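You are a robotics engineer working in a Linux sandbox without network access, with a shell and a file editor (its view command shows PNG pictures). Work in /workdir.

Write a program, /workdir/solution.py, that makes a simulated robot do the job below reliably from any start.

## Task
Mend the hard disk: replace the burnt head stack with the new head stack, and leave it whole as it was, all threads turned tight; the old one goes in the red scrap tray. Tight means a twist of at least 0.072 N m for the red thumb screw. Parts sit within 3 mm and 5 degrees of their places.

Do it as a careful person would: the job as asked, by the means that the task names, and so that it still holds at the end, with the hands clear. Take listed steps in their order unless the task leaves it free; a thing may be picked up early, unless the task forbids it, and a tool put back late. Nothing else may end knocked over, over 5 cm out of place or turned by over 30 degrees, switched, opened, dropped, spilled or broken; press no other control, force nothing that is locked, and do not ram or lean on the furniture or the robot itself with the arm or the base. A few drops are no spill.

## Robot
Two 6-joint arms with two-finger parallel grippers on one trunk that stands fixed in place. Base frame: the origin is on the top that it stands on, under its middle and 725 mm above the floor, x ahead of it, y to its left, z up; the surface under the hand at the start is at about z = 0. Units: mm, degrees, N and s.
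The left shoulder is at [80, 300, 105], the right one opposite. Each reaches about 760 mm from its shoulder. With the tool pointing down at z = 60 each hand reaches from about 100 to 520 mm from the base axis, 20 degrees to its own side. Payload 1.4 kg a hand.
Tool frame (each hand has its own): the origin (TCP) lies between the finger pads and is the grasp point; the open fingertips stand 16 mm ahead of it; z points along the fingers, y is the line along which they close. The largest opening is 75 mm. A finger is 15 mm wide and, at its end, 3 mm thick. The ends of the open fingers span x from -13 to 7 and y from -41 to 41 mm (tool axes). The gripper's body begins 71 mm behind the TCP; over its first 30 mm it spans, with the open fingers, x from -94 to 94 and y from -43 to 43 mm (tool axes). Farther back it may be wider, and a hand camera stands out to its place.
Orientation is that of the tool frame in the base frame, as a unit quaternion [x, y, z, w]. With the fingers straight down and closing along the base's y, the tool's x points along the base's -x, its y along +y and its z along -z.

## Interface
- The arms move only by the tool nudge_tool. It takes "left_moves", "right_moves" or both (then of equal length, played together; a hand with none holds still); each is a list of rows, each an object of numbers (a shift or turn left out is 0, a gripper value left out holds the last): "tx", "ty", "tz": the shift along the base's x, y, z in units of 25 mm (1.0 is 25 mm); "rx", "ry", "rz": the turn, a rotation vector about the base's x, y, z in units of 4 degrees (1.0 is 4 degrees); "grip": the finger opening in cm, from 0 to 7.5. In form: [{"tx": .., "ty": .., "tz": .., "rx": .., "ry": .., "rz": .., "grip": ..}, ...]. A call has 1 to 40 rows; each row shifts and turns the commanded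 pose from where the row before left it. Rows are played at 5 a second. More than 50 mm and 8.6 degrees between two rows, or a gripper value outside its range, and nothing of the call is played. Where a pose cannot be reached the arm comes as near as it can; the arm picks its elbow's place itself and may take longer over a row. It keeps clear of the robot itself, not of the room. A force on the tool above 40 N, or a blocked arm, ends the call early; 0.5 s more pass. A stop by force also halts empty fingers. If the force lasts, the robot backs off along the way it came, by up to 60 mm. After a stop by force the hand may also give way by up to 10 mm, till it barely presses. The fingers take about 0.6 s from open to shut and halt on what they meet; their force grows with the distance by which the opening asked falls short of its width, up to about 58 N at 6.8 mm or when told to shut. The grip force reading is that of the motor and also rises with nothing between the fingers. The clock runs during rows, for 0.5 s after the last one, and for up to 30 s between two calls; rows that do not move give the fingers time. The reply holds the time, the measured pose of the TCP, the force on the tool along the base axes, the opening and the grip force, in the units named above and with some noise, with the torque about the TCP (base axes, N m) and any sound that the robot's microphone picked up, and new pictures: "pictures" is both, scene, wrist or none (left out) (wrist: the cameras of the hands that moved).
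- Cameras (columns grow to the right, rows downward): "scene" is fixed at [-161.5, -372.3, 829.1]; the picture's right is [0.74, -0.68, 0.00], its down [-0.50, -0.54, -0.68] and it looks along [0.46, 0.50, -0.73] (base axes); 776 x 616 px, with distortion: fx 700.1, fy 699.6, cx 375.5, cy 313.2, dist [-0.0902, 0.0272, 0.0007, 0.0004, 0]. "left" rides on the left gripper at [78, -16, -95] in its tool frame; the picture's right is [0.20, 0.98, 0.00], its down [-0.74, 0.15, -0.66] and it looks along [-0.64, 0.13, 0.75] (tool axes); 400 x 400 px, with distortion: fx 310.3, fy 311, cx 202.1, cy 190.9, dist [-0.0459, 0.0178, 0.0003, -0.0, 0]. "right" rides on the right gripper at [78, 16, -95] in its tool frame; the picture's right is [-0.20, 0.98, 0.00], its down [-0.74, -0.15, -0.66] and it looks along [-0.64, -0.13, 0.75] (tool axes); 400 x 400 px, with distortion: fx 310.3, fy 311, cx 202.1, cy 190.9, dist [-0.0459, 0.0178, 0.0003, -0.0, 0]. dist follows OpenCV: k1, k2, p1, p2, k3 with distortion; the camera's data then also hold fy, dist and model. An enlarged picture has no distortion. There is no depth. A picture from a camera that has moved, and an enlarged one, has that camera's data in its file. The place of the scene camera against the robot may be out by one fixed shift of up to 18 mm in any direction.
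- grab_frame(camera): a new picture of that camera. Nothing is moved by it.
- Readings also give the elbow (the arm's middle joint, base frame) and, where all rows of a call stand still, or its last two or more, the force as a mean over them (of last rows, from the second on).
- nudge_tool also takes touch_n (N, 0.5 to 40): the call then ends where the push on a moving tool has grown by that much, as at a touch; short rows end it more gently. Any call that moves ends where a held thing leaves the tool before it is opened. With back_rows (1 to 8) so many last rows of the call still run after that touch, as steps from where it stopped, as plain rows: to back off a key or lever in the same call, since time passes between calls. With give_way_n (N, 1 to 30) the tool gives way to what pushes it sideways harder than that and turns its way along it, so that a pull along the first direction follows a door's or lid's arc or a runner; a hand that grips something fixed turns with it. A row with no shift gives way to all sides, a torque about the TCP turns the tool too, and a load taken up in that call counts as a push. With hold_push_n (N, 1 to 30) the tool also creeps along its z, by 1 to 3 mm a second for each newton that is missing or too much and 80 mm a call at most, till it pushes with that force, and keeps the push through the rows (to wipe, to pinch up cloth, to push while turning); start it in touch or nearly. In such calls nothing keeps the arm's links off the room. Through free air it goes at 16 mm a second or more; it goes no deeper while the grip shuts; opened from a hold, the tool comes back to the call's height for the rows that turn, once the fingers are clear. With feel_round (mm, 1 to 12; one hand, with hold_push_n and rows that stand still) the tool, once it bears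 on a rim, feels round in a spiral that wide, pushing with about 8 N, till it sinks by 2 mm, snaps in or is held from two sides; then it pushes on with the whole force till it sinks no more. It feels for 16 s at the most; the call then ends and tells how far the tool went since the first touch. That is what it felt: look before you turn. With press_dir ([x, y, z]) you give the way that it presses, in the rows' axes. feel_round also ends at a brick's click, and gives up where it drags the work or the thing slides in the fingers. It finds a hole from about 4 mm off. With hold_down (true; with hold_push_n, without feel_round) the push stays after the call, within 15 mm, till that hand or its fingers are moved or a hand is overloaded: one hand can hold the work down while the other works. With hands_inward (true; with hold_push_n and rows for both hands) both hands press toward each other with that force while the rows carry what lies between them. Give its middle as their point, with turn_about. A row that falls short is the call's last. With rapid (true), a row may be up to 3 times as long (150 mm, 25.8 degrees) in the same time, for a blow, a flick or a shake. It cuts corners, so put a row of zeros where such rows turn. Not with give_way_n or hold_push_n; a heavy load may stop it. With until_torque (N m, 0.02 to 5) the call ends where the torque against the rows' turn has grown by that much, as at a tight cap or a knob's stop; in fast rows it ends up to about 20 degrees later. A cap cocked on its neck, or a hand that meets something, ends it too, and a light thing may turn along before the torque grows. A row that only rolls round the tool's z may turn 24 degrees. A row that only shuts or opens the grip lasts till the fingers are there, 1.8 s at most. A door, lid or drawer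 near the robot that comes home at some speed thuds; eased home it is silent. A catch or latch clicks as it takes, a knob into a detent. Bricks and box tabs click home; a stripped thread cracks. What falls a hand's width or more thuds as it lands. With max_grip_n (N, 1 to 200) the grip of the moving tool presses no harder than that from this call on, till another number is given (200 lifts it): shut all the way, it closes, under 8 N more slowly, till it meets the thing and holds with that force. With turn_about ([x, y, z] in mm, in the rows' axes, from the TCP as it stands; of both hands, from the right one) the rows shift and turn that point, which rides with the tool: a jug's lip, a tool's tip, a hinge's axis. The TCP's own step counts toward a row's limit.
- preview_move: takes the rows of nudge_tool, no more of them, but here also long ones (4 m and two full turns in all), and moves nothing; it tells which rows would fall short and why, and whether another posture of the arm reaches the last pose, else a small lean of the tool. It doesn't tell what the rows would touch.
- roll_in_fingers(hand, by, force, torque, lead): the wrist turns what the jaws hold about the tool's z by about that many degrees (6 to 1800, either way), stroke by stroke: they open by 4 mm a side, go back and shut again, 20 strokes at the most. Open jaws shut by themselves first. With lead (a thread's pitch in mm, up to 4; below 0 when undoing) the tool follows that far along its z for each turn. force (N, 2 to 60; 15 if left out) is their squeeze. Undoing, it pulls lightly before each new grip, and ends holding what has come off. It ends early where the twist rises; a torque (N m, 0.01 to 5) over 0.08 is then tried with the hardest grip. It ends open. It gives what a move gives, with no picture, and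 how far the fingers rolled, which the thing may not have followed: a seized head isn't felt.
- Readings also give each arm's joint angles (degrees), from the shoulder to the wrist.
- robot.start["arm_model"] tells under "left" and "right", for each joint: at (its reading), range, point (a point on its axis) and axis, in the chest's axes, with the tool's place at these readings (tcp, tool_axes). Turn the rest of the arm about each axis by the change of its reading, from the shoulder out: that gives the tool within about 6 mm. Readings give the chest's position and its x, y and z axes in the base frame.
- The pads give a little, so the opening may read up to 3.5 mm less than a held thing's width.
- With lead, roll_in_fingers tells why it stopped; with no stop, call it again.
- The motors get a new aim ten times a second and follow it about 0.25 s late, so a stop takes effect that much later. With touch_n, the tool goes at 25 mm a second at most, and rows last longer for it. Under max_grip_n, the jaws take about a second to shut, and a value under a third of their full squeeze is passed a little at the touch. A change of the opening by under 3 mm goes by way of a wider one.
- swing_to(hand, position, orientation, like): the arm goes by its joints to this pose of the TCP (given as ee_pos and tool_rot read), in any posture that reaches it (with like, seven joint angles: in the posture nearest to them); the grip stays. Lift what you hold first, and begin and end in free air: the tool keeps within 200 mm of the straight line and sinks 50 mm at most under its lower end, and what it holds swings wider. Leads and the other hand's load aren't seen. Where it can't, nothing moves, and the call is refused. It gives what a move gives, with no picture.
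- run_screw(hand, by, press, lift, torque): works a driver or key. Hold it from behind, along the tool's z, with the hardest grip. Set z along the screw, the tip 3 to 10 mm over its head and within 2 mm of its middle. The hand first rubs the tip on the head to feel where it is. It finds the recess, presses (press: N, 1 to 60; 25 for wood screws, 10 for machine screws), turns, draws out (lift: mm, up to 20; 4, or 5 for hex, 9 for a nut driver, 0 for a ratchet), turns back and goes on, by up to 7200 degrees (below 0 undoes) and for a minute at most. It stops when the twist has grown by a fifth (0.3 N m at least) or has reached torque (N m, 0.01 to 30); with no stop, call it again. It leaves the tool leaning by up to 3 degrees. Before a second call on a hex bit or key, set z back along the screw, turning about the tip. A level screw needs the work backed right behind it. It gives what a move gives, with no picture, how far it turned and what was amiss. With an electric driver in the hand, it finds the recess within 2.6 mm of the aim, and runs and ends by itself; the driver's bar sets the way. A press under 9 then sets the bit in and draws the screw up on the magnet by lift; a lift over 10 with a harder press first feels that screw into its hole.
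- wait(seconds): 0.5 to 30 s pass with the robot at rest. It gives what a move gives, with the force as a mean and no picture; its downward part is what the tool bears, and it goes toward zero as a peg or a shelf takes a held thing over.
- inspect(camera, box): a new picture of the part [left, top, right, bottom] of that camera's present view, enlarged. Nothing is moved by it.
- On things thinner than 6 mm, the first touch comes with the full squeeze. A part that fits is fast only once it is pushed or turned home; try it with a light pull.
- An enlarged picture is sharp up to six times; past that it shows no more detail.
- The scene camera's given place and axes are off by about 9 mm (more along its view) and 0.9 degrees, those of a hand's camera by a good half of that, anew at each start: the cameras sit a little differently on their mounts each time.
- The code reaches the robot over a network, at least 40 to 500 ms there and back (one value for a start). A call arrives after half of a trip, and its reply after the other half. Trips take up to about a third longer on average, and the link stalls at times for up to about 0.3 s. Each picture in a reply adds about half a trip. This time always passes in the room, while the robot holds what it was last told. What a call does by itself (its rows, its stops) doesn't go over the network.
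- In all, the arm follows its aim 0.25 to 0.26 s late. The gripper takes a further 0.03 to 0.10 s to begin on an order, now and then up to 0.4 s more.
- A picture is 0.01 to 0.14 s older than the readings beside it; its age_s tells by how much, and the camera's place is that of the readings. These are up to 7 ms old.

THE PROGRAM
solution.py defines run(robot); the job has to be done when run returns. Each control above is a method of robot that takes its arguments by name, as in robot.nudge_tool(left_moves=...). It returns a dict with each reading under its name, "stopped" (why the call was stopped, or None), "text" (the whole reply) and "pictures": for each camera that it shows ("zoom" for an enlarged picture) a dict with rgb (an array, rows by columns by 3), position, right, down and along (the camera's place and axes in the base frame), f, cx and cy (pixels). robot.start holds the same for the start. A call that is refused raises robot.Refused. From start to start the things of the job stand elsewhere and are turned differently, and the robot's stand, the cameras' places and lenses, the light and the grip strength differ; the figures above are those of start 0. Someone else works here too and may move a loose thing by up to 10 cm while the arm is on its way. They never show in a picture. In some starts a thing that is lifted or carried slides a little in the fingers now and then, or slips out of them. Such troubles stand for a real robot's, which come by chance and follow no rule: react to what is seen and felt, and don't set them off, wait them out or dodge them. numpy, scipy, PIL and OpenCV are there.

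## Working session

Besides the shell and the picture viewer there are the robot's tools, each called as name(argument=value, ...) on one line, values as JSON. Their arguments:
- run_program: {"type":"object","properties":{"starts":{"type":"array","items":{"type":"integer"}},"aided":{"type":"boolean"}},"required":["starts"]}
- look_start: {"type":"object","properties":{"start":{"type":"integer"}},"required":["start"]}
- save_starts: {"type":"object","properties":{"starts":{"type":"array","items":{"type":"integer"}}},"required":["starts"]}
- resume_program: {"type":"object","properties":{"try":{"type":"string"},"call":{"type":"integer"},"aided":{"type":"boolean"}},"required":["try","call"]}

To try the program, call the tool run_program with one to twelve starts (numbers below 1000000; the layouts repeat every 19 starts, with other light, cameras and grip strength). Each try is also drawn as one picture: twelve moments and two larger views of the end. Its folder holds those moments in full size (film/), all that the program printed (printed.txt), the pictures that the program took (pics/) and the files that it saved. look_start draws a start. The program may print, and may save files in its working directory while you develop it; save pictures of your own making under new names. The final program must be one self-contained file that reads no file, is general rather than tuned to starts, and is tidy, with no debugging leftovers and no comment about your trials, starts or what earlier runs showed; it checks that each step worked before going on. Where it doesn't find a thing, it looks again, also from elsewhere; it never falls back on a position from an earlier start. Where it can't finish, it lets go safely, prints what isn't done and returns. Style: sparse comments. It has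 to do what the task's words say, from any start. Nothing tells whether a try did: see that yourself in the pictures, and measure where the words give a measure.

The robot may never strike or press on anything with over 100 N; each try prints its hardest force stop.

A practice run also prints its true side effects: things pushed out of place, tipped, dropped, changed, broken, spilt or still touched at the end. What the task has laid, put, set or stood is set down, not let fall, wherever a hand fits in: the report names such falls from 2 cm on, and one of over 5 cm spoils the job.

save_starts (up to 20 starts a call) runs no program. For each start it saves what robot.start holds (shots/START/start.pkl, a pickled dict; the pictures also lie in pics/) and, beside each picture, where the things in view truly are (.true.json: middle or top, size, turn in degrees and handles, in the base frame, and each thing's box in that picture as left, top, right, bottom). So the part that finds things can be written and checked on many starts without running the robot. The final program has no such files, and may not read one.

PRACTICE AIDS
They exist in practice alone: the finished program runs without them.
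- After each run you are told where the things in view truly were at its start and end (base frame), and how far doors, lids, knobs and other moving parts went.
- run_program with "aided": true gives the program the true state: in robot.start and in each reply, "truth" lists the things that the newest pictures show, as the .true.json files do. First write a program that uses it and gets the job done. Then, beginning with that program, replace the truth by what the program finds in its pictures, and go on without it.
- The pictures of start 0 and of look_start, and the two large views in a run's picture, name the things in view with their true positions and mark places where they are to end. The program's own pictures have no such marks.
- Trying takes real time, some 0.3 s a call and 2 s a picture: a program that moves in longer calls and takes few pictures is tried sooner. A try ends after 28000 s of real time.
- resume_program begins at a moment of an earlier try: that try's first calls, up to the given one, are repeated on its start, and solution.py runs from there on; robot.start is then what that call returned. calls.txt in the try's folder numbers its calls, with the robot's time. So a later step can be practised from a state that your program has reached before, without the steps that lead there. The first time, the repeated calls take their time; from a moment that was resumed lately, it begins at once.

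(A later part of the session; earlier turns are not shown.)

```bash
cd /workdir && diff -ru src_050 src; cat exp/x_tight.py; wc -l src/*.py
```

```text
diff -ru src_050/e_hand.py src/e_hand.py
--- src_050/e_hand.py	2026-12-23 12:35:13.905571897 +0000
+++ src/e_hand.py	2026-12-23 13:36:58.642426122 +0000
@@ -38,7 +38,7 @@
         self.fitting, self.moving = list(fitting), [*fitting, *moving]
         self.gap, self.force, self.height, self.spare = gap, force, height, spare
         self.T = self.host = self.mark = self.showing = None
-        self.rests, self.undone, self.symmetric = [np.eye(4)], 0.0, False
+        self.rests, self.pinches, self.undone, self.symmetric = [np.eye(4)], [], 0.0, False
 
     @property
     def middle(self):
diff -ru src_050/f_job.py src/f_job.py
--- src_050/f_job.py	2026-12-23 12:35:13.905610437 +0000
+++ src/f_job.py	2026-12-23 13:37:14.354340059 +0000
@@ -40,6 +40,7 @@
         self.magnet.rests += [self.magnet.tipped([0, angle, 0]) for angle in (57, 90, 180)]
         self.magnet.mark = Shape().prism("plate", PLATE, 8, 10.36, -MAT, step=1.5)
         self.new.mark = self.new.shape.only("wire", "bore")
+        self.new.pinches = self.burnt.pinches = [grasp(15.8, yaw) @ pose([x, 0, 0]) for x in (0, -2, 3.5) for yaw in (90, 270)]
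         for thing in self.screws:
             thing.showing = thing.shape.only("head")
         self.failures = 0
@@ -157,11 +158,13 @@
 
     # ---- moving loose things
 
+    def neighbours(self, thing):
+        return [other for other in self.things if other.name != thing.name and other.T is not None and not other.host
+                and other.distance(thing.middle) < 130]
+
     def usable(self, hand, thing, grasps):
         """The grasps that the hand reaches with room for its fingers, each after its cost, the best first."""
-        others = [other for other in self.things if other.name != thing.name and other.T is not None and not other.host
-                  and other.distance(thing.middle) < 130]
-        rated = []
+        rated, others = [], self.neighbours(thing)
         for rank, grip in enumerate(grasps):
             tool, width = thing.T @ grip, thing.width(grip)
             points = apply(tool, np.vstack([finger_points(width + thing.gap), finger_points(width), BODY_POINTS]))
@@ -171,10 +174,10 @@
                 rated.append((rank / len(grasps) + max(0, 2.5 - room) + slant, grip))
         return sorted(rated, key=lambda r: r[0])
 
-    def ways(self, thing):
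-        """The hands and grasps with which the thing can be moved, the best first."""
+    def ways(self, thing, grasps, limit=np.inf):
+        """The hands and grasps that can take the thing at a cost under the limit, the best first."""
         rated = [(cost + 0.3 * (hand is self.right), hand, grip) for hand in (self.left, self.right)
-                 for cost, grip in self.usable(hand, thing, thing.moving)]
+                 for cost, grip in self.usable(hand, thing, grasps) if cost < limit]
         return [way[1:] for way in sorted(rated, key=lambda way: way[0])]
 
     def loose_besides(self, thing):
@@ -212,19 +215,52 @@
                 return hand, grip, place @ rest
         raise Failure(f"no hand can move the {thing.name} to a free spot")
 
-    def pick(self, hand, thing, grip):
+    def seize(self, hand, thing, grip):
         self.use(hand)
         hand.close_in(thing, grip, lambda: hand.measure(thing, (KNOWN, ROUGH, ASKEW)))
+
+    def pick(self, hand, thing, grip):
+        self.seize(hand, thing, grip)
         hand.lift(20)
         self.note(thing, None)
 
+    def draw_aside(self, thing, hand, pinch):
+        """Pinches the top of a thing that lies close along another, and draws it to where the fingers fit round it."""
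+        def merit(shift):
+            room = min([15] + [other.distance(points + shift) for other in self.neighbours(thing)])
+            return room - norm(thing.middle + shift - self.disk.middle) / 100
+
+        points = apply(thing.T, thing.shape.rows[:, :3])
+        shift = max((15 * heading(a) for a in range(0, 360, 20)), key=merit)
+        self.seize(hand, thing, pinch)
+        log(" draw", shift)  # dev
+        hand.move(shifted(hand.tool, shift + 2 * UP), 3, 0)
+        hand.dip(3, PAD)
+        hand.let_go()
+
+    def rearrange(self, thing):
+        """Moves the thing to a handy spot or, if it is hemmed in, makes room round it."""
+        pinches = self.ways(thing, thing.pinches)
+        if pinches and self.failures % 4 < 3 and not self.ways(thing, thing.moving, 2):
+            return self.draw_aside(thing, *pinches[self.failures % len(pinches)])
+        moved, ways = thing, self.ways(thing, thing.moving)
+        for other in self.loose_besides(thing):
+            if not ways and other.distance(thing.middle) < 40:
+                self.find(other)
+                moved, ways = other, self.ways(other, other.moving)
+        log("ways", moved.name, len(ways))  # dev
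+        first = min(self.failures % 3, len(ways) - 1)
+        hand, grip, place = self.free_place(moved, ways[first:first + 8])
+        self.pick(hand, moved, grip)
+        hand.set_down(place)
+
     def put_aside(self):
         for hand in (self.right, self.left):
             if hand.held:
                 hand.set_down(self.free_place(hand.held, [(hand, inv(hand.hold))])[2])
 
     def lay_ready(self, thing):
-        """Moves the thing, or what hems it in, till the left hand can take it as it has to be built in. Gives that grasp."""
+        """Moves the thing till the left hand can take it as it has to be built in, and gives that grasp."""
         self.put_aside()
         for _ in range(5):
             hand = self.find(thing)
@@ -236,16 +272,7 @@
                 fitting = self.usable(self.left, thing, thing.fitting)
                 if fitting and fitting[0][0] < 1.35:
                     return fitting[0][1]
-            moved, ways = thing, self.ways(thing)
-            for other in self.loose_besides(thing):
-                if not ways and other.distance(thing.middle) < 40:
-                    self.find(other)
-                    moved, ways = other, self.ways(other)
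-            log("ways", moved.name, len(ways))  # dev
-            first = min(self.failures % 3, len(ways) - 1)
-            hand, grip, place = self.free_place(moved, ways[first:first + 8])
-            self.pick(hand, moved, grip)
-            hand.set_down(place)
+            self.rearrange(thing)
         raise Failure(f"the {thing.name} cannot be laid ready")
 
     def take(self, thing):

def main(job):
    job.attempt('survey',job.survey);job.attempt('lay',job.lay_ready,job.new);job.attempt('h',job.find,job.holder);job.attempt('t',job.find,job.tray)
    h,th=job.left,job.new;rng=np.random.default_rng(int(abs(h.robot.start['left_ee_pos'][0])*10))
    for ob,hx,hy in ((job.holder,64,13),(job.disk,78.9,56.15),(job.tray,65,50)):
        cands=[]
        for a,d,L in ((0,hy,hx),(180,hy,hx),(90,hx,hy),(270,hx,hy)):
            if L<40 or (ob is job.disk and a in(0,180)):continue
            for end in (0,180):
                F=ob.T@flat_pose(0,0,0,a);T=F@flat_pose(0,d+7.5+11,0,end)@pose([-12,0,0]);cands.append((flat_pose(*T[:2,3],0,yaw_of(T)),-F[:3,1]*[1,1,0]))
        job.attempt('lay',job.lay_ready,job.new);job.failures=0;h.daring=0
        now=[g for c,g in job.usable(h,th,th.moving[:29]) if c<1]
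        for k in rng.permutation(len(cands)):
            T,inward=cands[k]
            if h.past_leaflet(T[:3,3])>-50:continue
            gs=job.usable(h,th.copy(T),now);ps=job.usable(h,th.copy(shifted(T,10*inward)),th.pinches)
            log('CAND',ob.name,T[:2,3],len(gs),len(ps),len(job.usable(job.right,th.copy(shifted(T,10*inward)),th.pinches)))
            if gs and ps and gs[0][0]<1.3:break
        else: continue
        try:
            job.pick(h,th,gs[0][1]);h.set_down(T);job.seize(h,th,ps[0][1])
            h.move(shifted(h.tool,inward*(10.8+inward@(T-th.T)[:3,3])+UP),3,0);h.dip(2,PAD);h.let_go()
        except Failure as e: log('SETUP FAIL',e);job.recover()
        job.find(th);log('GAP',ob.name,ob.distance(apply(th.T,[[0,0,6]]))-7.5,tilt_of(th.T))
        ok=job.attempt('lay',job.lay_ready,job.new);log('RESULT',ob.name,ok,job.failures)
    job.park()
  113 src/a_geom.py
  281 src/b_vision.py
  132 src/c_models.py
  357 src/d_arm.py
  382 src/e_hand.py
  622 src/f_job.py
 1887 total
```

```bash
cd /workdir && cat src/e_hand.py
```

```text
# ---------------------------------------------------------------- cameras and hands

KNOWN = spread(1.5, 1.5, 1, 0.4, 0.4, 1)
ROUGH = spread(6, 6, 3, 1.5, 1.5, 5)
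ASKEW = spread(6, 6, 6, 8, 8, 6)
TUMBLED = spread(8, 8, 8, 14, 14, 12)
SLIDES = spread(0.6, 0.5, 0.6, 0.5, 1, 1), spread(2.5, 0.7, 2.5, 2, 6, 4), spread(5, 1.5, 5, 8, 14, 10)
EMPTY, ROUND_HEAD = 4, 28  # openings: of fingers that hold nothing, and of fingers clear of a screw's head
VIEWS = (0, 0), (-12, 0), (12, 0), (-24, 0), (-12, -60), (-30, -90), (12, 50), (-30, -150)
VIEW_ROLLS = 0, 50, -50, 90, -90
CELL = 3
TABLE = [0, -330, 0] + CELL * np.stack(np.meshgrid(range(200), range(260), 0, indexing="ij"), -1)[:, :, 0]
PROBES = [np.zeros(3)] * 2 + [r * heading(a) for r, first in ((1, 0), (1.8, 45)) for a in first + np.array([0, 180, 90, 270])]


def grasp(z, yaw=0.0, lean=0.0, x=0.0, sideways=0.0):
    """The tool's pose on a thing. At yaw 180 the camera is on the thing's +x side; a lean below 0 lowers the camera."""
    return pose([x, 0, z], rotz(yaw) @ DOWN @ rotm([sideways, 0, 0]) @ rotm([0, lean, 0])) @ pose(-PAD)


def rolled(tool, angle):
    """The tool's pose turned about the upright through the point between its fingers."""
    centre = pose(apply(tool, PAD))
    return centre @ flat_pose(0, 0, 0, angle) @ inv(centre) @ tool


class Thing:
    """`fitting` are the grasps with which it is built in, `moving` more with which it can be moved, best first.

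    The fingers open by `gap` more than its width, squeeze with `force` and carry it at `height`.
    `spare` is where it is best laid aside: x, y and yaw in the disk's frame.
    """

    enough = 0.66  # the share of its outline by which a search knows it

    def __init__(self, name, shape, fitting=(), moving=(), gap=0, force=0, height=TRAVEL, spare=(0, 0, 0)):
        self.name, self.shape = name, shape
        self.fitting, self.moving = list(fitting), [*fitting, *moving]
        self.gap, self.force, self.height, self.spare = gap, force, height, spare
        self.T = self.host = self.mark = self.showing = None
        self.rests, self.pinches, self.undone, self.symmetric = [np.eye(4)], [], 0.0, False

    @property
    def middle(self):
        return apply(self.T, self.shape.middle)

    def copy(self, T=None):
        twin = copy.copy(self)
        twin.T = self.T if T is None else T
        return twin

    def distance(self, points):
        return self.shape.distance(apply(inv(self.T), points)).min()

    def width(self, grip):
        """How wide it is between the fingertips of a grasp."""
        points = np.stack(np.meshgrid(np.linspace(-5, 5, 5), np.arange(-25, 25, 0.25), (6, 10, 14)), -1).reshape(-1, 3)
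        return 2 * abs(points[self.shape.distance(apply(grip, points)) < 0.3, 1]).max()

    def tipped(self, turn):
        """Its pose when it touches the table, turned from upright by that rotation vector."""
        R = rotm(turn)
        return pose(-UP * (np.vstack(self.shape.corners) @ R[2]).min(), R)

    def righted(self, grip):
        """Its pose on the table, as near upright as the hand can lean with that grasp."""
        lean = bearing(-grip[2, [2, 0]] * [1, -1])
        return self.tipped(grip[:3, 1] * (np.clip(lean, -49, 36) - lean))

    def hints(self, pic, camera, centre, half):
        return [hint for rest in self.rests for hint in sweep(pic, camera, self.mark or self.shape, centre, half, rest)]

    def guesses(self, hint, eye):
        """A thing that looks the same both ways round is taken to lie the way that it last did."""
        reverse = self.symmetric and self.T is not None and hint[:3, 1] @ self.T[:3, 1] < 0
        return [hint @ flat_pose(0, 0, 0, 180 * reverse)]


class Fallen(Thing):
    """A screw on its side. A search also finds it on its head, and on top of other things."""

    enough, others = 0.58, ()

    def hints(self, pic, camera, centre, half):
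        heads = [apply(other.T, UP * HEAD) - camera[:3, 3] for other in self.others if other.host]
        return [(score, T) for score, T in red_blobs(pic, camera, centre, half)
                if all(norm(np.cross(head, unit((T - camera)[:3, 3]))) > 9 for head in heads)]

    def guesses(self, hint, eye):
        ray = hint[:3, 3] - eye
        rests = [flat_pose(0, 0, 0, yaw) for yaw in range(0, 360, 24)] + [UPENDED @ inv(LYING)]
        return [pose(eye + ray * (z - eye[2]) / ray[2] - 7 * UP) @ rest for z in (12, 37) for rest in rests]


def best_fit(pics, shape, T, doubts, enough=0.85, best=None):
    """Fits with ever more doubt about the guess till most of the outline is found."""
    for doubt in doubts:
        if best is None or best.quality < enough:
            fit = Fit(pics, shape, T, doubt, tries=2500)
            fit = Fit(pics, shape, fit.T, doubt, coarse=False)
            if best is None or fit.quality > best.quality + 0.04:
                best = fit
    best.shape = shape; note_fit(best, pics, T)  # dev
    return best


class Eye:
    def __init__(self, robot, name):
        self.robot, self.name = robot, name
        self.wide = Picture(robot.start["pictures"][name])

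    def picture(self, box=None):
        box = [0, 0, *self.wide.size] if box is None else box
        pic = Picture(self.robot.inspect(camera=self.name, box=[int(b) for b in box])["pictures"]["zoom"])
        note_pic(self, pic)  # dev
        return pic

    def zoom(self, point, radius):
        P, size = apply(inv(self.camera), point), self.wide.size
        half = size * np.clip(radius * self.wide.f / max(P[2], 1) / size.min(), 1 / 12, 1 / 2)
        uv = self.wide.project(P).clip(half, size - half)
        return self.picture([*(uv - half), *(uv + half)])

    def close_up(self, thing):
        return self.zoom(thing.middle, thing.shape.radius + 14)

    def measure(self, thing, doubts=(KNOWN, ROUGH), least=0.55, points=0, guesses=None):
        """Updates the thing's pose if it is seen near where it was thought to be, and tells how well, else 0."""
        pic = self.close_up(thing)
        fit = max((best_fit([pic], thing.showing or thing.shape, inv(self.camera) @ T, doubts) for T in guesses or [thing.T]),
                  key=lambda fit: fit.quality)
        log("  measure", self.name, thing.name, fit.quality, fit.count, pose_twist(inv(thing.T) @ self.camera @ fit.T))  # dev
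        if fit.quality < least or fit.count < points:
            return 0
        thing.T = self.camera @ fit.T
        return fit.quality

    def spot(self, thing, views, doubts=(ROUGH, ASKEW, TUMBLED)):
        """Seeks the thing in views, each a picture with the middle and half width of a square on the table."""
        found = [hint for pic, centre, half in views for hint in thing.hints(pic, self.camera, centre, half)]
        found.sort(key=lambda f: -f[0])
        log("  spot", thing.name, [(round(float(s), 2), T[:2, 3].round().tolist()) for s, T in found[:5]])  # dev
        best = 0
        for score, T in found[:5]:
            likely = thing.copy(T)
            if best < 0.9 and score > max(0.3, found[0][0] - 0.2):
                quality = self.measure(likely, doubts, thing.enough, 70, thing.guesses(T, self.camera[:3, 3]))
                best, thing.T = max((best, thing.T), (quality, likely.T), key=lambda f: f[0])
        return best


class Overhead(Eye):
    def __init__(self, robot):
        super().__init__(robot, "scene")
        self.camera = self.wide.given

    def survey(self):
        centres = [np.array([x, y, 0.0]) for x in (160, 390) for y in (-160, 70, 300)]
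        return [(self.zoom(centre, 215), centre, 120) for centre in centres]

    def mat(self):
        """Which points of the table's grid show the bare mat."""
        maps, shown = plan_view(self.picture(), self.camera, TABLE, 1.5)
        green = maps[GREEN - 1]
        return np.uint8(shown & (green > 0.45 * np.percentile(green[shown], 75)))

    def bare_mat(self):
        """Gives a function that tells how far the mat is bare round points."""
        def room(points):
            cells = ((points - TABLE[0, 0])[..., :2] / CELL + 1.5).astype(int).clip(0, TABLE.shape[:2])
            return distances[cells[..., 0], cells[..., 1]]

        distances = CELL * cv2.distanceTransform(np.pad(self.mat(), 1), cv2.DIST_L2, 5)
        return room

    def leaflet(self, beyond):
        """The plane of the leaflet that leans at the back. Its foot is the longest straight line at which the bare mat ends."""
        bare = np.pad(self.mat(), ((0, 1), (0, 0)))
        ends = TABLE[bare[:-1] > cv2.dilate(bare, np.ones((45, 1)), anchor=(0, 0))[1:]]
        _, angle, far = max(((abs(ends @ heading(angle) - far) < CELL).sum(), angle, far)
                            for angle in np.arange(-15, 15, 0.5) for far in range(int(beyond), CELL * len(TABLE)))
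        log("leaflet", _, angle, far)  # dev
        return np.r_[heading(angle) - LEAFLET_SLOPE * UP, -far]


class Hand(Arm, Eye):
    def __init__(self, robot, side):
        Arm.__init__(self, robot, side)
        Eye.__init__(self, robot, side)
        self.mount = inv(self.kin.home) @ self.wide.given
        self.mounted = self.aligned = False

    @property
    def camera(self):
        return self.tool @ self.mount

    @property
    def load(self):
        return self.tool @ self.hold

    def picture(self, box=None):
        pic = super().picture(box)
        pic.blockers = [hull_planes(apply(inv(self.mount), hull), 1.2) for hull in hand_hulls(self.opening)]
        return pic

    def past_load(self, pic):
        """Marks what the held thing hides in the picture."""
        if self.held:
            pic.blockers += [hull_planes(apply(inv(self.mount) @ self.hold, c), 0.8) for c in self.held.shape.corners]
        return pic

    def close_up(self, thing):
        return self.past_load(super().close_up(thing))

    def find_mount(self):
        """Finds from the fingers' outline how the camera sits on the hand."""
        if self.mounted:
            return
        pics = [Eye.picture(self), Eye.picture(self, np.tile(self.wide.size, 2) * [0.175, 0.075, 0.825, 0.725])]
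        fit = Fit(pics, fingers(self.opening, -LIGHT), inv(self.mount), spread(4, 4, 4, 0.2, 0.2, 0.2))
        fit = Fit(pics, fingers(self.opening, ANY), fit.T, spread(2, 2, 2, 0.2, 0.2, 0.2), coarse=False)
        log("mount", self.side, pose_twist(inv(self.mount) @ inv(fit.T)), fit.quality)  # dev
        if fit.quality > 0.8:
            self.mount, self.mounted = inv(fit.T), True

    def sight(self, landmark):
        """Corrects the arm's model by a look at a thing whose place is known."""
        H = adjoint(inv(landmark.T) @ self.tool) @ self.kin.sensitivity(self.q)
        doubt = H @ self.kin.cov @ H.T + spread(1, 1, 1, 0.3, 0.3, 0.3)
        pic = self.past_load(self.picture())
        fit = best_fit([pic], landmark.shape, inv(self.camera) @ landmark.T, (doubt, 2 * doubt, 5 * doubt), 0.65)
        log("  sight", self.side, fit.quality, fit.count, pose_twist(inv(landmark.T) @ self.camera @ fit.T))  # dev
        if fit.quality > 0.5:
            noise = np.linalg.inv(fit.info + 1e-3 * np.eye(6)) + spread(0.15, 0.15, 0.1, 0.04, 0.04, 0.06)
            self.kin.learn(self.q, self.mount @ fit.T, landmark.T, noise)
        return fit.quality > 0.5

    def facing(self, point, roll=0.0, grip=grasp(0)):
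        """An upright frame at a point, in which the grasp takes about that roll of the wrist."""
        return pose(point, rotz(bearing(point - self.foot) + roll + 90 - bearing(grip[:3, 1])))

    def view_of(self, point, rolls=VIEW_ROLLS, height=80.0):
        """A pose over the point from which the camera sees it, or None."""
        poses = (self.facing([*point[:2], 0], roll) @ grasp(height, lean=lean, x=x) for lean, x in VIEWS for roll in rolls)
        return next((T for T in poses if self.posture(T, 6) is not None), None)

    def close_in(self, thing, grip, look, gap=None):
        """Lowers the open fingers round the thing and shuts them. `look` renews what is known of its place."""
        def over(height):
            return thing.T @ pose(UP * height) @ grip

        self.grip(thing.width(grip) + (gap or thing.gap))
        self.go(shifted(over(5), UP * 23))
        require(look(), f"the {thing.name} is not seen where it was")
        self.hover(over(5), 6)
        require(look(), f"the {thing.name} is not seen where it was")
        self.settle(over(5), PAD, 0.45, 1.5)
        self.dip((self.tool - over(0))[2, 3], PAD)
        before = thing.T
        look()
        moved = pose_twist(inv(before) @ thing.T)
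        require(norm(moved[:3]) < 4 and norm(moved[3:]) < 8, f"the {thing.name} moved")
        self.settle(over(0), PAD, 1, 2.5, 0.9)
        self.close_on(thing, thing.width(grip))

    def close_on(self, thing, width):
        self.grip(0, thing.force)
        log(" close", thing.name, width, self.opening, self.reply[self.side + "_grasp_force"], apply(inv(thing.T) @ self.tool, PAD))  # dev
        require(max(EMPTY, width - 5.2) < self.opening < width + 1.5, f"the fingers did not close on the {thing.name}")
        self.held, self.hold = thing, inv(self.tool) @ thing.T

    def check_hold(self):
        """Sees how the held thing now lies in the fingers."""
        thing = self.held
        pic = self.zoom(apply(self.load, thing.shape.middle), thing.shape.radius + 10)
        H, T = adjoint(inv(self.hold) @ pose(PAD)), inv(self.mount) @ self.hold
        doubts = [H @ slide @ H.T for slide in SLIDES]
        fit = best_fit([pic], thing.shape, T, doubts, 0.75, Fit([pic], thing.shape, T, doubts[0], coarse=False))
        log("  hold", thing.name, fit.quality, fit.count, pose_twist(inv(self.hold) @ self.mount @ fit.T), self.opening)  # dev
        require(fit.quality > 0.4 and self.opening > EMPTY, f"the {thing.name} is not seen in the fingers")
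        self.hold = self.mount @ fit.T
        thing.T = self.load

    def lift(self, by, speed=4.0):
        """Lifts the held thing. If it slides down to the fingertips, sets it back before it falls."""
        thing, start, before = self.held, self.tool, self.hold
        self.rise(by, speed)
        self.check_hold()
        slide = (apply(self.hold @ inv(before), PAD) - PAD)[2]
        if slide > 7:
            self.move(shifted(start, UP * slide), 3, 0)
            self.let_go()
            raise Failure(f"the {thing.name} slid in the fingers")

    def carry(self, place):
        self.go(place @ inv(self.hold), self.held.height)
        self.check_hold()

    def let_go(self):
        thing = self.held
        thing.T, self.held = self.load, None
        self.grip(self.opening + 5)
        self.rise(20)
        self.grip(max(self.opening + 6, 34))

    def set_down(self, place):
        """Stands the held thing on a level surface and sees that it stays."""
        thing = self.held
        self.carry(shifted(place, UP * 26))
        self.hover(place @ inv(self.hold), 5)
        self.sink(15, PAD)
        log("  down", self.load[:3, 3] - place[:3, 3])  # dev
        self.let_go()
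        require(self.measure(thing, (KNOWN, ROUGH, ASKEW, TUMBLED), 0.4), f"the {thing.name} is not where it was set down")

    def insert(self, seat, entry, look, play, turn=5.0):
        """Lowers the held thing to `seat()`. It meets its guide `entry` mm above that, and may be off by `play` there."""
        def over(height, aside=(0, 0, 0)):
            return seat() @ pose(UP * height + aside) @ inv(self.hold)

        def height():
            return (inv(seat()) @ self.load)[2, 3]

        self.carry(shifted(seat(), UP * (entry + 14)))
        require(look(), f"the place for the {self.held.name} is not seen")
        for aside in play * np.array(PROBES):
            self.hover(over(entry, aside), 3.5)
            self.check_hold()
            for _ in range(3):
                look()
                if height() < entry + 1.2:
                    self.dip(-2.5, PAD)
                before = self.load
                self.settle(over(entry, aside), self.hold[:3, 3], play / 4, turn)
                if norm((self.load - before)[:2, 3]) < 1.5:
                    break
            entered = self.sink(height() - entry + 2.7, self.hold[:3, 3])
            log(" peck", aside, pose_twist(inv(seat()) @ self.load), height() - entry)  # dev
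            if entered:
                self.move(over(-2, aside), 2.5, 0)
                self.sink(height() - 1.5, self.hold[:3, 3])
                self.check_hold()
                log(" home", pose_twist(inv(seat()) @ self.load))  # dev
                if height() < 2 and tilt_of(self.load) < 6:
                    return
            self.rise(entry + 3 - height(), 3)
        raise Failure(f"the {self.held.name} does not go into its place")

    def ring(self, head, rolls, pace=21):
        """The joints' way round an upright screw from one roll to another; `head` is the grasp at roll 0."""
        turns = rolls[0] + eased(abs(rolls[1] - rolls[0]) / pace) * (rolls[1] - rolls[0])
        return self.trace([rolled(head, turn) for turn in turns])

    def roll_from(self, head):
        return wrap(bearing(self.tool[:3, 1]) - bearing(head[:3, 1]))

    def stroke(self, head, rolls, bias, **options):
        """Grips, turns from one roll to the other, opens and comes back. Tells whether the turn went through."""
        self.restate_aim(100)
        out = self.ring(shifted(head, -UP), rolls)
        aims, lean = self.leading(out)
        free = self.play([0, *aims, out[-1] + lean], out[:-2], **options)
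        back = self.ring(shifted(head, bias), (self.roll_from(head), rolls[0]))
        aims, lean = self.leading(back)
        self.play([ROUND_HEAD, *aims, back[-1] + lean], back[:-2])
        return free

    def twist(self, head, roll, force):
        """Turns on slowly with that grip and then without. Gives the torque, from how far the wrist trails its aim."""
        lags = []
        self.restate_aim()
        for k in range(6):
            if k in (0, 4):
                self.grip(ROUND_HEAD if k else 0, force)
            path = self.ring(head, (roll - 14 * k, roll - 14 * k - 14), pace=6)
            aims, lean = self.leading(path)
            self.play(aims + [path[-1] + lean], path)
            lags.append(abs(self.aim - self.q)[ROLL])
        log(" twist", force, np.array(lags))  # dev
        return (np.mean(sorted(lags[:4])[2:]) - np.mean(lags[4:])) * STIFFNESS[ROLL] / 1000
```

```bash
cd /workdir && sed -n 1,330p src/f_job.py
```

```text
# ---------------------------------------------------------------- the job

IDLE = 10.0  # degrees of a stroke that the screw does not follow
TIGHT = 0.095  # N m, with a margin over what is asked
LEANS = (0, -12, 12, -24, 24, -36, 36)
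ROLLS = (0, 30, -30, 60, -60, 80, -80, 100, -100, 120, -120)
TRIES = 8


class Job:
    def __init__(self, robot):
        self.left, self.right, self.scene = Hand(robot, "left"), Hand(robot, "right"), Overhead(robot)
        self.disk = Thing("disk", cradle().plus(cover(), COVER_SEAT))
        self.holder, self.tray, self.stand = Thing("screw holder", holder()), Thing("tray", tray()), Thing("stand", stand())
        by_knob = [grasp(z, yaw, lean) for z, lean in ((28, 0), (29, -20)) for yaw in range(0, 360, 45)]
        self.cover = Thing("cover", cover(), [grasp(28.2, 270, -8), grasp(29, 270, -20)], by_knob,
                           gap=14, force=45, height=77, spare=(0, -135, 0))
        by_plate = [grasp(10, yaw + end, lean) for yaw in (0, 90) for lean in LEANS for end in (180, 0)]
        overturning = [grasp(7, end, lean) @ pose(-back * UP) for end in (180, 0)
                       for lean, back in ((42, 3), (-54, 3), (-72, 3), (-90, 3), (90, 3), (-144, 7), (132, 8), (-175, 5))]
        self.magnet = Thing("magnet", magnet(), [grasp(8, 180, -27) @ pose(-2.5 * UP)], by_plate + overturning,
                            gap=10, force=50, height=64, spare=(-115, 0, 69))
        by_hub = [grasp(12.3, 180, x=-2.5)]
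        anyhow = [grasp(z, yaw, lean, x) for z, x in ((12, 0), (14, 0), (10, 14), (12, 14), (10, 28))
                  for lean in LEANS for yaw in (180, 0)]
        anyhow += [grasp(12, yaw, lean, x, sideways)
                   for x in (0, 20) for lean in (0, -24, 24) for yaw in (180, 0) for sideways in (-14, 14)]
        self.new = Thing("new head stack", stack(LIGHT), by_hub, anyhow, gap=8, force=40, height=78, spare=(-110, 100, 69))
        self.burnt = Thing("burnt head stack", stack(0), by_hub, anyhow, gap=8, force=40, height=66, spare=(-110, 100, 69))
        by_head = [grasp(HEAD, yaw, lean) for lean in (-8, -12, -16) for yaw in ROLLS]
        self.screws = [Thing(f"screw {k + 1}", screw(), by_head, gap=13, force=30) for k in range(4)]
        self.lying = Fallen("fallen screw", Shape().plus(screw(), LYING), [grasp(7.8, 0, -49) @ pose(-2.5 * UP)],
                            [grasp(9, yaw, lean) for lean in LEANS for yaw in (0, 180)],
                            gap=8, force=30, height=76, spare=(120, 0, -50))
        self.upended = Thing("fallen screw", Shape().plus(screw(), UPENDED), [grasp(9, yaw, -36) for yaw in range(0, 360, 30)],
                             [grasp(8, yaw, lean) for lean in (0, -20) for yaw in range(0, 360, 20)],
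                             gap=8, force=30, height=76, spare=(120, 0, -50))
        self.disk.enough, self.magnet.enough, self.lying.others = 0.42, 0.78, self.screws
        self.magnet.symmetric = self.holder.symmetric = True
        self.magnet.rests += [self.magnet.tipped([0, angle, 0]) for angle in (57, 90, 180)]
        self.magnet.mark = Shape().prism("plate", PLATE, 8, 10.36, -MAT, step=1.5)
        self.new.mark = self.new.shape.only("wire", "bore")
        self.new.pinches = self.burnt.pinches = [grasp(15.8, yaw) @ pose([x, 0, 0]) for x in (0, -2, 3.5) for yaw in (90, 270)]
        for thing in self.screws:
            thing.showing = thing.shape.only("head")
        self.failures = 0

    @property
    def things(self):
        return [self.disk, self.holder, self.tray, self.stand, self.cover, self.magnet, self.new, self.burnt, *self.screws]

    def seats(self):
        return [(self.cover, COVER_SEAT), (self.magnet, MAGNET_SEAT),
                (self.burnt, STACK_SEAT @ PARKED), (self.new, STACK_SEAT @ PARKED),
                *((thing, flat_pose(*post, SCREW_HOME)) for thing, post in zip(self.screws, POSTS))]

    def seat_of(self, thing):
        return self.disk.T @ dict(self.seats())[thing]

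    def hole(self, thing):
        return self.holder.T @ pose([HOLDER_HOLES[self.screws.index(thing)], 0, 4])

    def mouth(self, thing):
        return self.seat_of(thing)[:3, 3] + UP * THREAD

    def note(self, thing, host):
        """Notes what the thing now sits in, if anything, and keeps the shapes of disk and holder in step."""
        thing.host, shut = host, (host if thing is self.cover else self.cover.host) is self.disk
        self.disk.shape, self.holder.shape = cradle() if shut else body(), holder()
        for part, seat in self.seats():
            if part.host is self.disk and (part is self.cover or part in self.screws or not shut):
                self.disk.shape = self.disk.shape.plus(part.shape, seat, part is self.cover)
            elif part.host is self.holder:
                self.holder.shape = self.holder.shape.plus(part.shape, inv(self.holder.T) @ self.hole(part), False)

    # ---- finding things

    def park(self):
        for hand in (self.right, self.left):
            if not hand.held:
                hand.park()

    def use(self, hand):
        """Clears the other arm away; at first use, learns this arm's errors from looks at the disk."""
        (self.right if hand is self.left else self.left).park()
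        if not hand.aligned:
            views = [hand.view_of(self.disk.middle, [roll], 90) for roll in (0, 65, -65)]
            seen = 0
            for view in (view for view in views if view is not None):
                hand.travel(view, 100)
                hand.find_mount()
                seen += hand.mounted and hand.sight(self.disk)
            require(seen > 1, f"the {hand.side} hand does not see the disk")
            hand.aligned = True

    def sight(self):
        return self.left.sight(self.disk)

    def survey(self):
        disk, scene, hand = self.disk, self.scene, self.left
        for arm in (hand, self.right):
            arm.find_mount()
            arm.choose_rest(scene.camera[:3, 3], self.failures)
        self.park()
        views = scene.survey()
        require(scene.spot(disk, views, [ROUGH, ASKEW]), "the disk is not found")
        level = flat_pose(*disk.T[:2, 3], 0, yaw_of(disk.T))
        scene.camera, disk.T = level @ inv(disk.T) @ scene.camera, level
        for thing in (self.holder, self.tray, self.stand, self.new):
            scene.spot(thing, views)
        hand.leaflet = scene.leaflet(disk.middle[0] + 120)
        seen, view = disk.copy(), hand.view_of(disk.middle, height=100)
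        require(view is not None, "the disk is out of reach")
        hand.travel(view, 100)
        require(hand.measure(seen, [spread(s, s, 8, 4, 4, 5) for s in (15, 25, 40)]), "the left hand does not see the disk")
        shift = (seen.T - disk.T)[:3, 3] * [1, 1, 0]
        scene.camera = shifted(scene.camera, shift)
        hand.leaflet = self.right.leaflet = hand.leaflet @ pose(-shift)
        for thing in self.things:
            thing.T = None if thing.T is None else shifted(thing.T, shift)
        for thing in (self.cover, self.magnet, self.burnt, *self.screws):
            thing.T = self.seat_of(thing)
            self.note(thing, disk)
        self.use(hand)

    def look_for(self, thing, point):
        """Seeks the thing round a point with the camera of a hand that gets there."""
        for hand in (self.left, self.right)[:1 if self.left.held else 2]:
            view = hand.view_of(point, np.roll(VIEW_ROLLS, -(self.failures // 2)))
            if view is not None:
                self.use(hand)
                hand.travel(view)
                expected = thing.T is not None and norm(thing.middle - point) < 20
                if expected and hand.measure(thing, (ROUGH, ASKEW, TUMBLED), 0.8, 70):
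                    return hand
                pic = hand.picture()
                return hand if hand.spot(thing, [(pic, point + 60 * heading(a), 45) for a in range(45, 360, 90)]) else None

    def find(self, thing):
        """Looks where the thing was, then from overhead, then ever farther round. Gives the hand that sees it."""
        def guesses():
            last = (self.disk if thing.T is None else thing).middle
            if thing.T is not None:
                yield last
            self.park()
            if self.scene.spot(thing, self.scene.survey()):
                yield thing.middle
            tour = [apply(self.disk.T, [x, y, 0]) for x in range(-170, 171, 85) for y in range(-200, 301, 100)]
            for point in sorted(tour, key=lambda point: norm(point - last)):
                if self.look_for(thing, point):
                    yield thing.middle

        for point in guesses():
            hand = self.look_for(thing, point)
            if hand:
                return hand
        raise Failure(f"the {thing.name} is not found")

    # ---- moving loose things

    def neighbours(self, thing):
        return [other for other in self.things if other.name != thing.name and other.T is not None and not other.host
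                and other.distance(thing.middle) < 130]

    def usable(self, hand, thing, grasps):
        """The grasps that the hand reaches with room for its fingers, each after its cost, the best first."""
        rated, others = [], self.neighbours(thing)
        for rank, grip in enumerate(grasps):
            tool, width = thing.T @ grip, thing.width(grip)
            points = apply(tool, np.vstack([finger_points(width + thing.gap), finger_points(width), BODY_POINTS]))
            room = min([points[:, 2].min() + 1] + [other.distance(points) for other in others])
            if room > (0.5 if hand.daring < 1 else -3) and hand.reaches(tool):
                slant = 2 * (1 + tool[2, 2]) + tilt_of(thing.righted(grip)) / 10
                rated.append((rank / len(grasps) + max(0, 2.5 - room) + slant, grip))
        return sorted(rated, key=lambda r: r[0])

    def ways(self, thing, grasps, limit=np.inf):
        """The hands and grasps that can take the thing at a cost under the limit, the best first."""
        rated = [(cost + 0.3 * (hand is self.right), hand, grip) for hand in (self.left, self.right)
                 for cost, grip in self.usable(hand, thing, grasps) if cost < limit]
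        return [way[1:] for way in sorted(rated, key=lambda way: way[0])]

    def loose_besides(self, thing):
        return [other for other in (self.cover, self.magnet, self.new)
                if other is not thing and other.T is not None and not other.host]

    def free_place(self, thing, ways):
        """One of the ways (hand and grasp, the best first) that reaches a bare spot where the thing is handy, and that spot."""
        def cost(point):
            return norm(point - spare[:3, 3]) + 4 * (TRUNK[1:, 2] + 145 - norm(point[:2] - TRUNK[1:, :2], axis=1)).clip(0).sum()

        def room(points):
            parts = [other.shape.distance(apply(inv(other.T), points)) - 16 for other in self.loose_besides(thing)]
            return np.min([bare(points), -self.left.past_leaflet(points) - 5, *parts], 0)

        def clear(hand, tool):
            points = apply(tool, BODY_POINTS)
            return (room(points[points[:, 2] < 26]) > 10).all() and hand.reaches(tool)

        self.park()
        bare, spare = self.scene.bare_mat(), self.disk.T @ flat_pose(*thing.spare[:2], 0, thing.spare[2])
        grid = np.array([[x, y, 0.0] for x in range(90, 480, 15) for y in range(-240, 380, 15)])
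        outline = np.vstack([s * thing.shape.rows[::3, :3] for s in (1, 0.75, 0.5, 0.25)]
                            + [[12 * heading(a) for a in range(0, 360, 60)]])
        yaws = yaw_of(spare) + np.array([0, 25, -25, 50, 90, -60, 120, 150])
        places = [(cost(p) + 8 * rank, flat_pose(*p, yaw)) for rank, yaw in enumerate(yaws)
                  for p in grid[room(grid[:, None] + outline @ rotz(yaw).T).min(1) > 14]]
        options = [(price + 150 * rank, place, *way) for rank, way in enumerate(ways) for price, place in places]
        for _, place, hand, grip in sorted(options, key=lambda option: option[0]):
            rest = thing.righted(grip)
            later = thing.fitting if tilt_of(rest) < 110 else [grasp(10, end, 36) for end in (0, 180)]
            if clear(hand, place @ rest @ grip) and any(all(clear(self.left, shifted(place, 5 * heading(a)) @ again)
                                                            for a in (0, 120, 240)) for again in later):
                log("place", hand.side, pose_twist(grip @ pose(PAD, DOWN)), "to", place[:2, 3], yaw_of(place), tilt_of(rest))  # dev
                return hand, grip, place @ rest
        raise Failure(f"no hand can move the {thing.name} to a free spot")

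    def seize(self, hand, thing, grip):
        self.use(hand)
        hand.close_in(thing, grip, lambda: hand.measure(thing, (KNOWN, ROUGH, ASKEW)))

    def pick(self, hand, thing, grip):
        self.seize(hand, thing, grip)
        hand.lift(20)
        self.note(thing, None)

    def draw_aside(self, thing, hand, pinch):
        """Pinches the top of a thing that lies close along another, and draws it to where the fingers fit round it."""
        def merit(shift):
            room = min([15] + [other.distance(points + shift) for other in self.neighbours(thing)])
            return room - norm(thing.middle + shift - self.disk.middle) / 100

        points = apply(thing.T, thing.shape.rows[:, :3])
        shift = max((15 * heading(a) for a in range(0, 360, 20)), key=merit)
        self.seize(hand, thing, pinch)
        log(" draw", shift)  # dev
        hand.move(shifted(hand.tool, shift + 2 * UP), 3, 0)
        hand.dip(3, PAD)
        hand.let_go()

    def rearrange(self, thing):
        """Moves the thing to a handy spot or, if it is hemmed in, makes room round it."""
        pinches = self.ways(thing, thing.pinches)
        if pinches and self.failures % 4 < 3 and not self.ways(thing, thing.moving, 2):
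            return self.draw_aside(thing, *pinches[self.failures % len(pinches)])
        moved, ways = thing, self.ways(thing, thing.moving)
        for other in self.loose_besides(thing):
            if not ways and other.distance(thing.middle) < 40:
                self.find(other)
                moved, ways = other, self.ways(other, other.moving)
        log("ways", moved.name, len(ways))  # dev
        first = min(self.failures % 3, len(ways) - 1)
        hand, grip, place = self.free_place(moved, ways[first:first + 8])
        self.pick(hand, moved, grip)
        hand.set_down(place)

    def put_aside(self):
        for hand in (self.right, self.left):
            if hand.held:
                hand.set_down(self.free_place(hand.held, [(hand, inv(hand.hold))])[2])

    def lay_ready(self, thing):
        """Moves the thing till the left hand can take it as it has to be built in, and gives that grasp."""
        self.put_aside()
        for _ in range(5):
            hand = self.find(thing)
            for other in (self.holder, self.stand, self.tray):
                if other.T is not None and other.distance(thing.middle) < 40:
                    hand.measure(other)
            if tilt_of(thing.T) < 8 and thing.T[2, 3] < 5:
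                thing.T = flat_pose(*thing.T[:2, 3], 0, yaw_of(thing.T))
                fitting = self.usable(self.left, thing, thing.fitting)
                if fitting and fitting[0][0] < 1.35:
                    return fitting[0][1]
            self.rearrange(thing)
        raise Failure(f"the {thing.name} cannot be laid ready")

    def take(self, thing):
        self.pick(self.left, thing, self.lay_ready(thing))

    def draw_out(self, thing, host):
        """Lifts the held part out. If what it sat in comes along, sets both back and lets go."""
        hand, start, before = self.left, self.left.tool, host.copy()
        seen = hand.measure(before)
        hand.rise(9, 2)
        if hand.tool[2, 3] < start[2, 3] + 5:
            hand.dip(-3, PAD)
        after, gained = before.copy(), hand.tool[2, 3] - start[2, 3]
        lifted = 3.6
        if seen and hand.measure(after, (KNOWN, spread(2, 2, 4, 3, 3, 1))):
            lifted = apply(after.T @ inv(before.T), thing.T[:3, 3])[2] - thing.T[2, 3]
        log(" host lifted", lifted, "of", gained)  # dev
        if lifted > gained / 2:
            hand.move(shifted(start, -UP), 2, 0)
            hand.sink(hand.tool[2, 3] - start[2, 3] - 0.5, PAD)
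            hand.held = None
            hand.grip(hand.opening + thing.gap + 1)
            return False
        self.note(thing, None)
        hand.move(shifted(start, UP * 18), 3, 0)
        hand.check_hold()
        return True

    # ---- screws

    def head_grasp(self, thing):
        """The grasp of a screw that is home, at roll 0, and the rolls between which the hand can turn it."""
        hand, point, rolls, best = self.left, self.seat_of(thing)[:3, 3], np.arange(-135, 136, 5), None
        for lean in (-8, -14, 0, 8):
            barred = rolls[[not hand.reaches(hand.facing(point, roll) @ grasp(HEAD, lean=lean), 22, 5) for roll in rolls]]
            span = barred[barred < 0].max(initial=-140) + 5, barred[barred >= 0].min(initial=140) - 5
            if best is None or np.ptp(span) > np.ptp(best[1]) + 20:
                best = hand.facing(point) @ grasp(HEAD, lean=lean), span
            if np.ptp(best[1]) > 190:
                break
        log(" span", best[1])  # dev
        require(np.ptp(best[1]) > 80, f"the {thing.name} is out of reach")
        return best

    def straddle(self, thing, head, roll):
        """Brings the open fingers round the head of a screw in the disk, and sees how far it stands above its tight place."""
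        hand, seat = self.left, self.seat_of(thing)
        head = shifted(head, UP * thing.undone)
        goal = rolled(head, roll)
        if norm(apply(hand.tool, PAD) - apply(head, PAD)) > 6:
            hand.grip(ROUND_HEAD)
            hand.go(shifted(goal, UP * 20))
            self.sight()
            hand.move(shifted(goal, UP))
        if abs(hand.roll_from(head) - roll) > 8:
```

```bash
cd /workdir && sed -n '/GAP tray/,$p' runs/052_start323/log.txt | cut -c1-200 | head -90; grep -E "CAND|GAP|RESULT|draw|close|FAIL|ways|place" runs/052_start330/log.txt | cut -c1-200
```

```text
GAP tray 3.77 0.19 #83
  measure left new head stack 0.95 200 [-0.51 -0.44 -0.54  0.19 -0.06 -0.02] #84
  measure left tray 0.98 63 [-0.26  1.58 -0.7   0.03  0.23 -0.35] #85
  measure left new head stack 0.67 139 [-0.89  0.48 -0.83  0.01 -0.05 -0.12] #86
  measure left new head stack 0.52 100 [-0.81 -0.4  -0.12  0.01 -0.03 -0.03] #87
FAIL lay the new head stack is not seen where it was #87
  measure left new head stack 0.94 199 [ 0.68 -0.26 -0.96  0.16  0.23  0.16] #88
  measure left tray 1.0 62 [ 0.28  0.85  0.79 -0.08  0.23 -0.  ] #89
  measure left new head stack 0.68 140 [-0.78  0.35 -0.79  0.04 -0.07 -0.07] #90
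  measure left new head stack 0.56 111 [-0.67 -0.43 -0.3   0.03  0.02 -0.09] #91
   settle [ 0.    6.21  0.    1.35 -0.56 -0.07] -0.09 #91
   settle [ 0.    6.01  0.    0.78  0.33 -0.07] -0.09 #91
   settle [ 0.    6.15  0.    0.7   0.29 -0.1 ] -0.13 #91
   settle [ 0.    6.16  0.    0.68  0.41 -0.09] -0.12 #91
   settle [ 0.    6.2   0.    0.63  0.42 -0.09] -0.11 #91
   settle [ 0.    6.1   0.   -0.84  0.67 -0.07] -0.09 #91
   settle [ 0.    6.37  0.   -0.59 -0.5  -0.08] -0.1 #91
  measure left new head stack 0.52 94 [ 0.97  1.13  0.99 -0.1   0.25  1.18] #92
   settle [ 0.    1.81  0.   -1.68 -0.62 -0.17] -0.23 #92
   settle [ 0.    1.68  0.   -1.5  -0.6  -0.15] -0.19 #92
   settle [ 0.    1.63  0.   -1.38 -0.58 -0.14] -0.18 #92
   settle [ 0.    1.58  0.   -1.19 -0.41 -0.11] -0.15 #92
   settle [ 0.    1.71  0.   -0.84 -0.06 -0.08] -0.11 #92
   settle [ 0.    1.64  0.   -0.85  0.07 -0.07] -0.09 #92
   settle [ 0.    1.69  0.   -0.76  0.25 -0.04] -0.05 #92
 close new head stack 15.0 13.7 35.9 [ 1.38 -2.08 17.62] #92
 draw [ -2.6  -14.77   0.  ] #92
  measure left new head stack 0.97 205 [ 2.88  0.9  -0.28 -2.31 -0.16  0.45] #93
  measure left tray 1.0 64 [ 0.05  0.02  0.43 -0.02  0.07 -0.11] #94
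  measure left new head stack 0.67 139 [-0.94  0.24 -0.7   0.11 -0.04  0.02] #95
  measure left new head stack 0.65 132 [-0.73 -0.78 -0.62 -0.05 -0.03 -0.34] #96
   settle [ 0.    6.38  0.    4.51 -0.25 -0.08] -0.1 #96
   settle [ 0.    6.09  0.    0.31 -0.48 -0.13] -0.16 #96
   settle [ 0.    6.17  0.    0.44 -0.04 -0.14] -0.18 #96
  measure left new head stack 0.63 112 [ 0.28 -0.69 -0.55 -0.85  4.27 -1.24] #97
   settle [ 0.    2.34  0.   -1.8   0.15 -1.09] -1.41 #97
   settle [ 0.    2.3   0.   -1.63  0.24 -1.08] -1.4 #97
   settle [ 0.    2.23  0.   -1.57  0.25 -1.05] -1.36 #97
   settle [ 0.    2.16  0.   -1.41  0.19 -1.06] -1.38 #97
   settle [ 0.    2.07  0.   -1.21 -0.04 -1.08] -1.4 #97
   settle [ 0.    2.03  0.   -1.2   0.09 -1.02] -1.32 #97
   settle [ 0.    2.05  0.   -0.96 -0.13 -1.01] -1.31 #97
 close new head stack 15.0 13.7 35.8 [ 1.07 -1.62 18.48] #97
 draw [ -7.5  -12.99   0.  ] #97
  measure left new head stack 0.96 200 [ 2.65  1.72  1.48 -2.77 -3.2   0.92] #98
  measure left tray 0.95 107 [ 0.11 -1.58 -2.85 -0.11 -0.37  0.37] #99
  measure left new head stack 0.69 143 [-0.36  0.31 -0.61  0.1  -0.06 -0.25] #100
  measure left new head stack 0.65 134 [-0.58  0.01 -0.62  0.04 -0.    0.02] #101
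   settle [0.   6.94 0.   5.16 0.41 0.05] 0.07 #101
   settle [ 0.    6.85  0.   -0.8   0.35 -0.01] -0.01 #101
   settle [0.   6.91 0.   2.07 0.55 0.03] 0.04 #101
   settle [ 0.    6.8   0.   -0.28  0.27  0.01] 0.01 #101
  measure left new head stack 0.59 108 [ 1.22  0.45  0.94 -0.08  0.3   1.57] #102
   settle [ 0.    0.72  0.   -1.42  0.81  1.2 ] 1.56 #102
   settle [ 0.    0.86  0.   -1.32  0.47  1.15] 1.5 #102
   settle [ 0.    0.58  0.   -1.17  0.27  1.16] 1.51 #102
   settle [ 0.    0.81  0.   -1.03  0.3   1.16] 1.51 #102
   settle [ 0.    0.88  0.   -1.08  0.81  1.22] 1.58 #102
   settle [ 0.    0.5   0.   -0.97  0.48  1.19] 1.55 #102
 close new head stack 15.0 13.7 35.2 [ 0.6  -2.33 16.75] #102
 draw [ -7.5  -12.99   0.  ] #102
  measure left new head stack 0.95 193 [ 3.12  0.82 -0.72 -3.17 -0.09 -1.97] #103
  measure left tray 0.96 109 [ 0.19 -0.95 -0.33 -0.25  0.07  0.05] #104
  measure left new head stack 0.71 146 [-1.43  0.7  -0.9   0.12  0.01 -0.03] #105
  measure left new head stack 0.64 130 [-0.66 -0.53 -0.25  0.04 -0.02  0.12] #106
   settle [ 0.    5.7   0.    5.19 -1.79  0.07] 0.09 #106
   settle [ 0.    5.43  0.    0.86 -0.39  0.01] 0.02 #106
   settle [ 0.    5.42  0.    0.88 -0.53  0.02] 0.03 #106
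   settle [ 0.    5.33  0.    0.89 -0.5  -0.01] -0.01 #106
   settle [ 0.    5.24  0.    0.82  0.22 -0.  ] -0.01 #106
   settle [0.   5.22 0.   0.16 0.53 0.01] 0.02 #106
   settle [0.   5.21 0.   0.26 0.33 0.04] 0.05 #106
  measure left new head stack 0.57 104 [ 0.92  0.39  1.06 -0.15  0.26  1.49] #107
   settle [ 0.    0.7   0.   -0.88  0.92  1.2 ] 1.56 #107
 close new head stack 15.0 13.7 35.1 [ 0.78 -2.43 16.83] #107
 draw [ -7.5  -12.99   0.  ] #107
  measure left new head stack 0.98 196 [ 3.18  0.46 -0.98 -2.76 -0.28  0.09] #108
  measure left tray 0.97 111 [-0.02 -0.15 -0.24 -0.21 -0.12 -0.16] #109
  measure left new head stack 0.75 156 [-0.68  0.91 -0.95  0.25 -0.04  0.25] #110
  measure left new head stack 0.72 145 [-0.99 -0.23 -0.51  0.3   0.09 -0.04] #111
   settle [ 0.    6.33  0.    4.39 -1.53  0.02] 0.03 #111
   settle [ 0.    6.51  0.   -1.42  0.7   0.01] 0.01 #111
   settle [0.   6.57 0.   2.21 0.13 0.01] 0.02 #111
   settle [ 0.    6.47  0.   -0.63  0.   -0.01] -0.01 #111
   settle [0.   6.55 0.   1.88 0.1  0.01] 0.01 #111
   settle [0.   6.45 0.   1.86 0.14 0.01] 0.02 #111
   settle [ 0.    6.25  0.   -1.23  0.07  0.06] 0.08 #111
  measure left new head stack 0.65 119 [ 0.49 -0.4   1.01  0.12  0.34  1.27] #112
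   settle [ 0.    1.05  0.    0.64 -0.14  1.07] 1.39 #112
   settle [ 0.    0.89  0.    0.58 -0.05  1.08] 1.4 #112
ways new head stack 65 #21
place left [  0.     0.    14.    18.82  -0.   179.01] to [150.  90.] 69.31 0.0 #22
 close new head stack 15.0 13.9 34.9 [-0.29  0.04 14.67] #25
CAND screw holder [333.06 187.59] 7 2 0 #34
 close new head stack 15.0 13.9 34.9 [-3.49 -0.42 12.92] #37
 close new head stack 15.0 13.8 34.6 [ 0.15 -0.77 16.48] #43
GAP screw holder 0.91 0.98 #44
 close new head stack 15.0 13.8 35.4 [ 0.03 -0.33 16.85] #50
 draw [11.49  9.64  0.  ] #50
ways new head stack 39 #53
place left [ 14.     0.    12.   -37.42   0.   176.07] to [150.  90.] 69.31 0.0 #54
 close new head stack 9.0 13.8 34.6 [15.13  0.34 14.54] #57
FAIL lay the fingers did not close on the new head stack #57
RESULT screw holder True 1 #60
CAND disk [168.17   4.89] 5 2 2 #63
 close new head stack 15.0 13.9 35.0 [-2.41 -0.09 11.66] #66
 close new head stack 15.0 13.8 35.7 [ 0.82  0.26 15.98] #72
GAP disk 5.91 0.09 #73
ways new head stack 32 #74
place left [ 28.   0.  10.   0.   0. 180.] to [270. 135.] 94.31 0.0 #75
 close new head stack 7.0 6.1 35.3 [27.42 -0.46 10.16] #78
RESULT disk True 0 #84
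CAND tray [418.6  261.05] 5 2 0 #87
 close new head stack 15.0 13.9 35.6 [-0.08  0.88 13.74] #90
 close new head stack 15.0 13.8 35.7 [ 1.38  0.61 16.71] #96
GAP tray 2.17 0.75 #97
FAIL lay the new head stack moved #102
 close new head stack 15.0 13.8 35.1 [ 1.31 -2.63 15.63] #107
 draw [-2.6  14.77  0.  ] #107
ways new head stack 25 #109
place left [  0.   0.  14.   0.   0. 180.] to [270. 135.] 94.31 0.0 #110
 close new head stack 15.0 13.9 35.3 [ 0.84 -0.02 14.11] #113
RESULT tray True 1 #119
```

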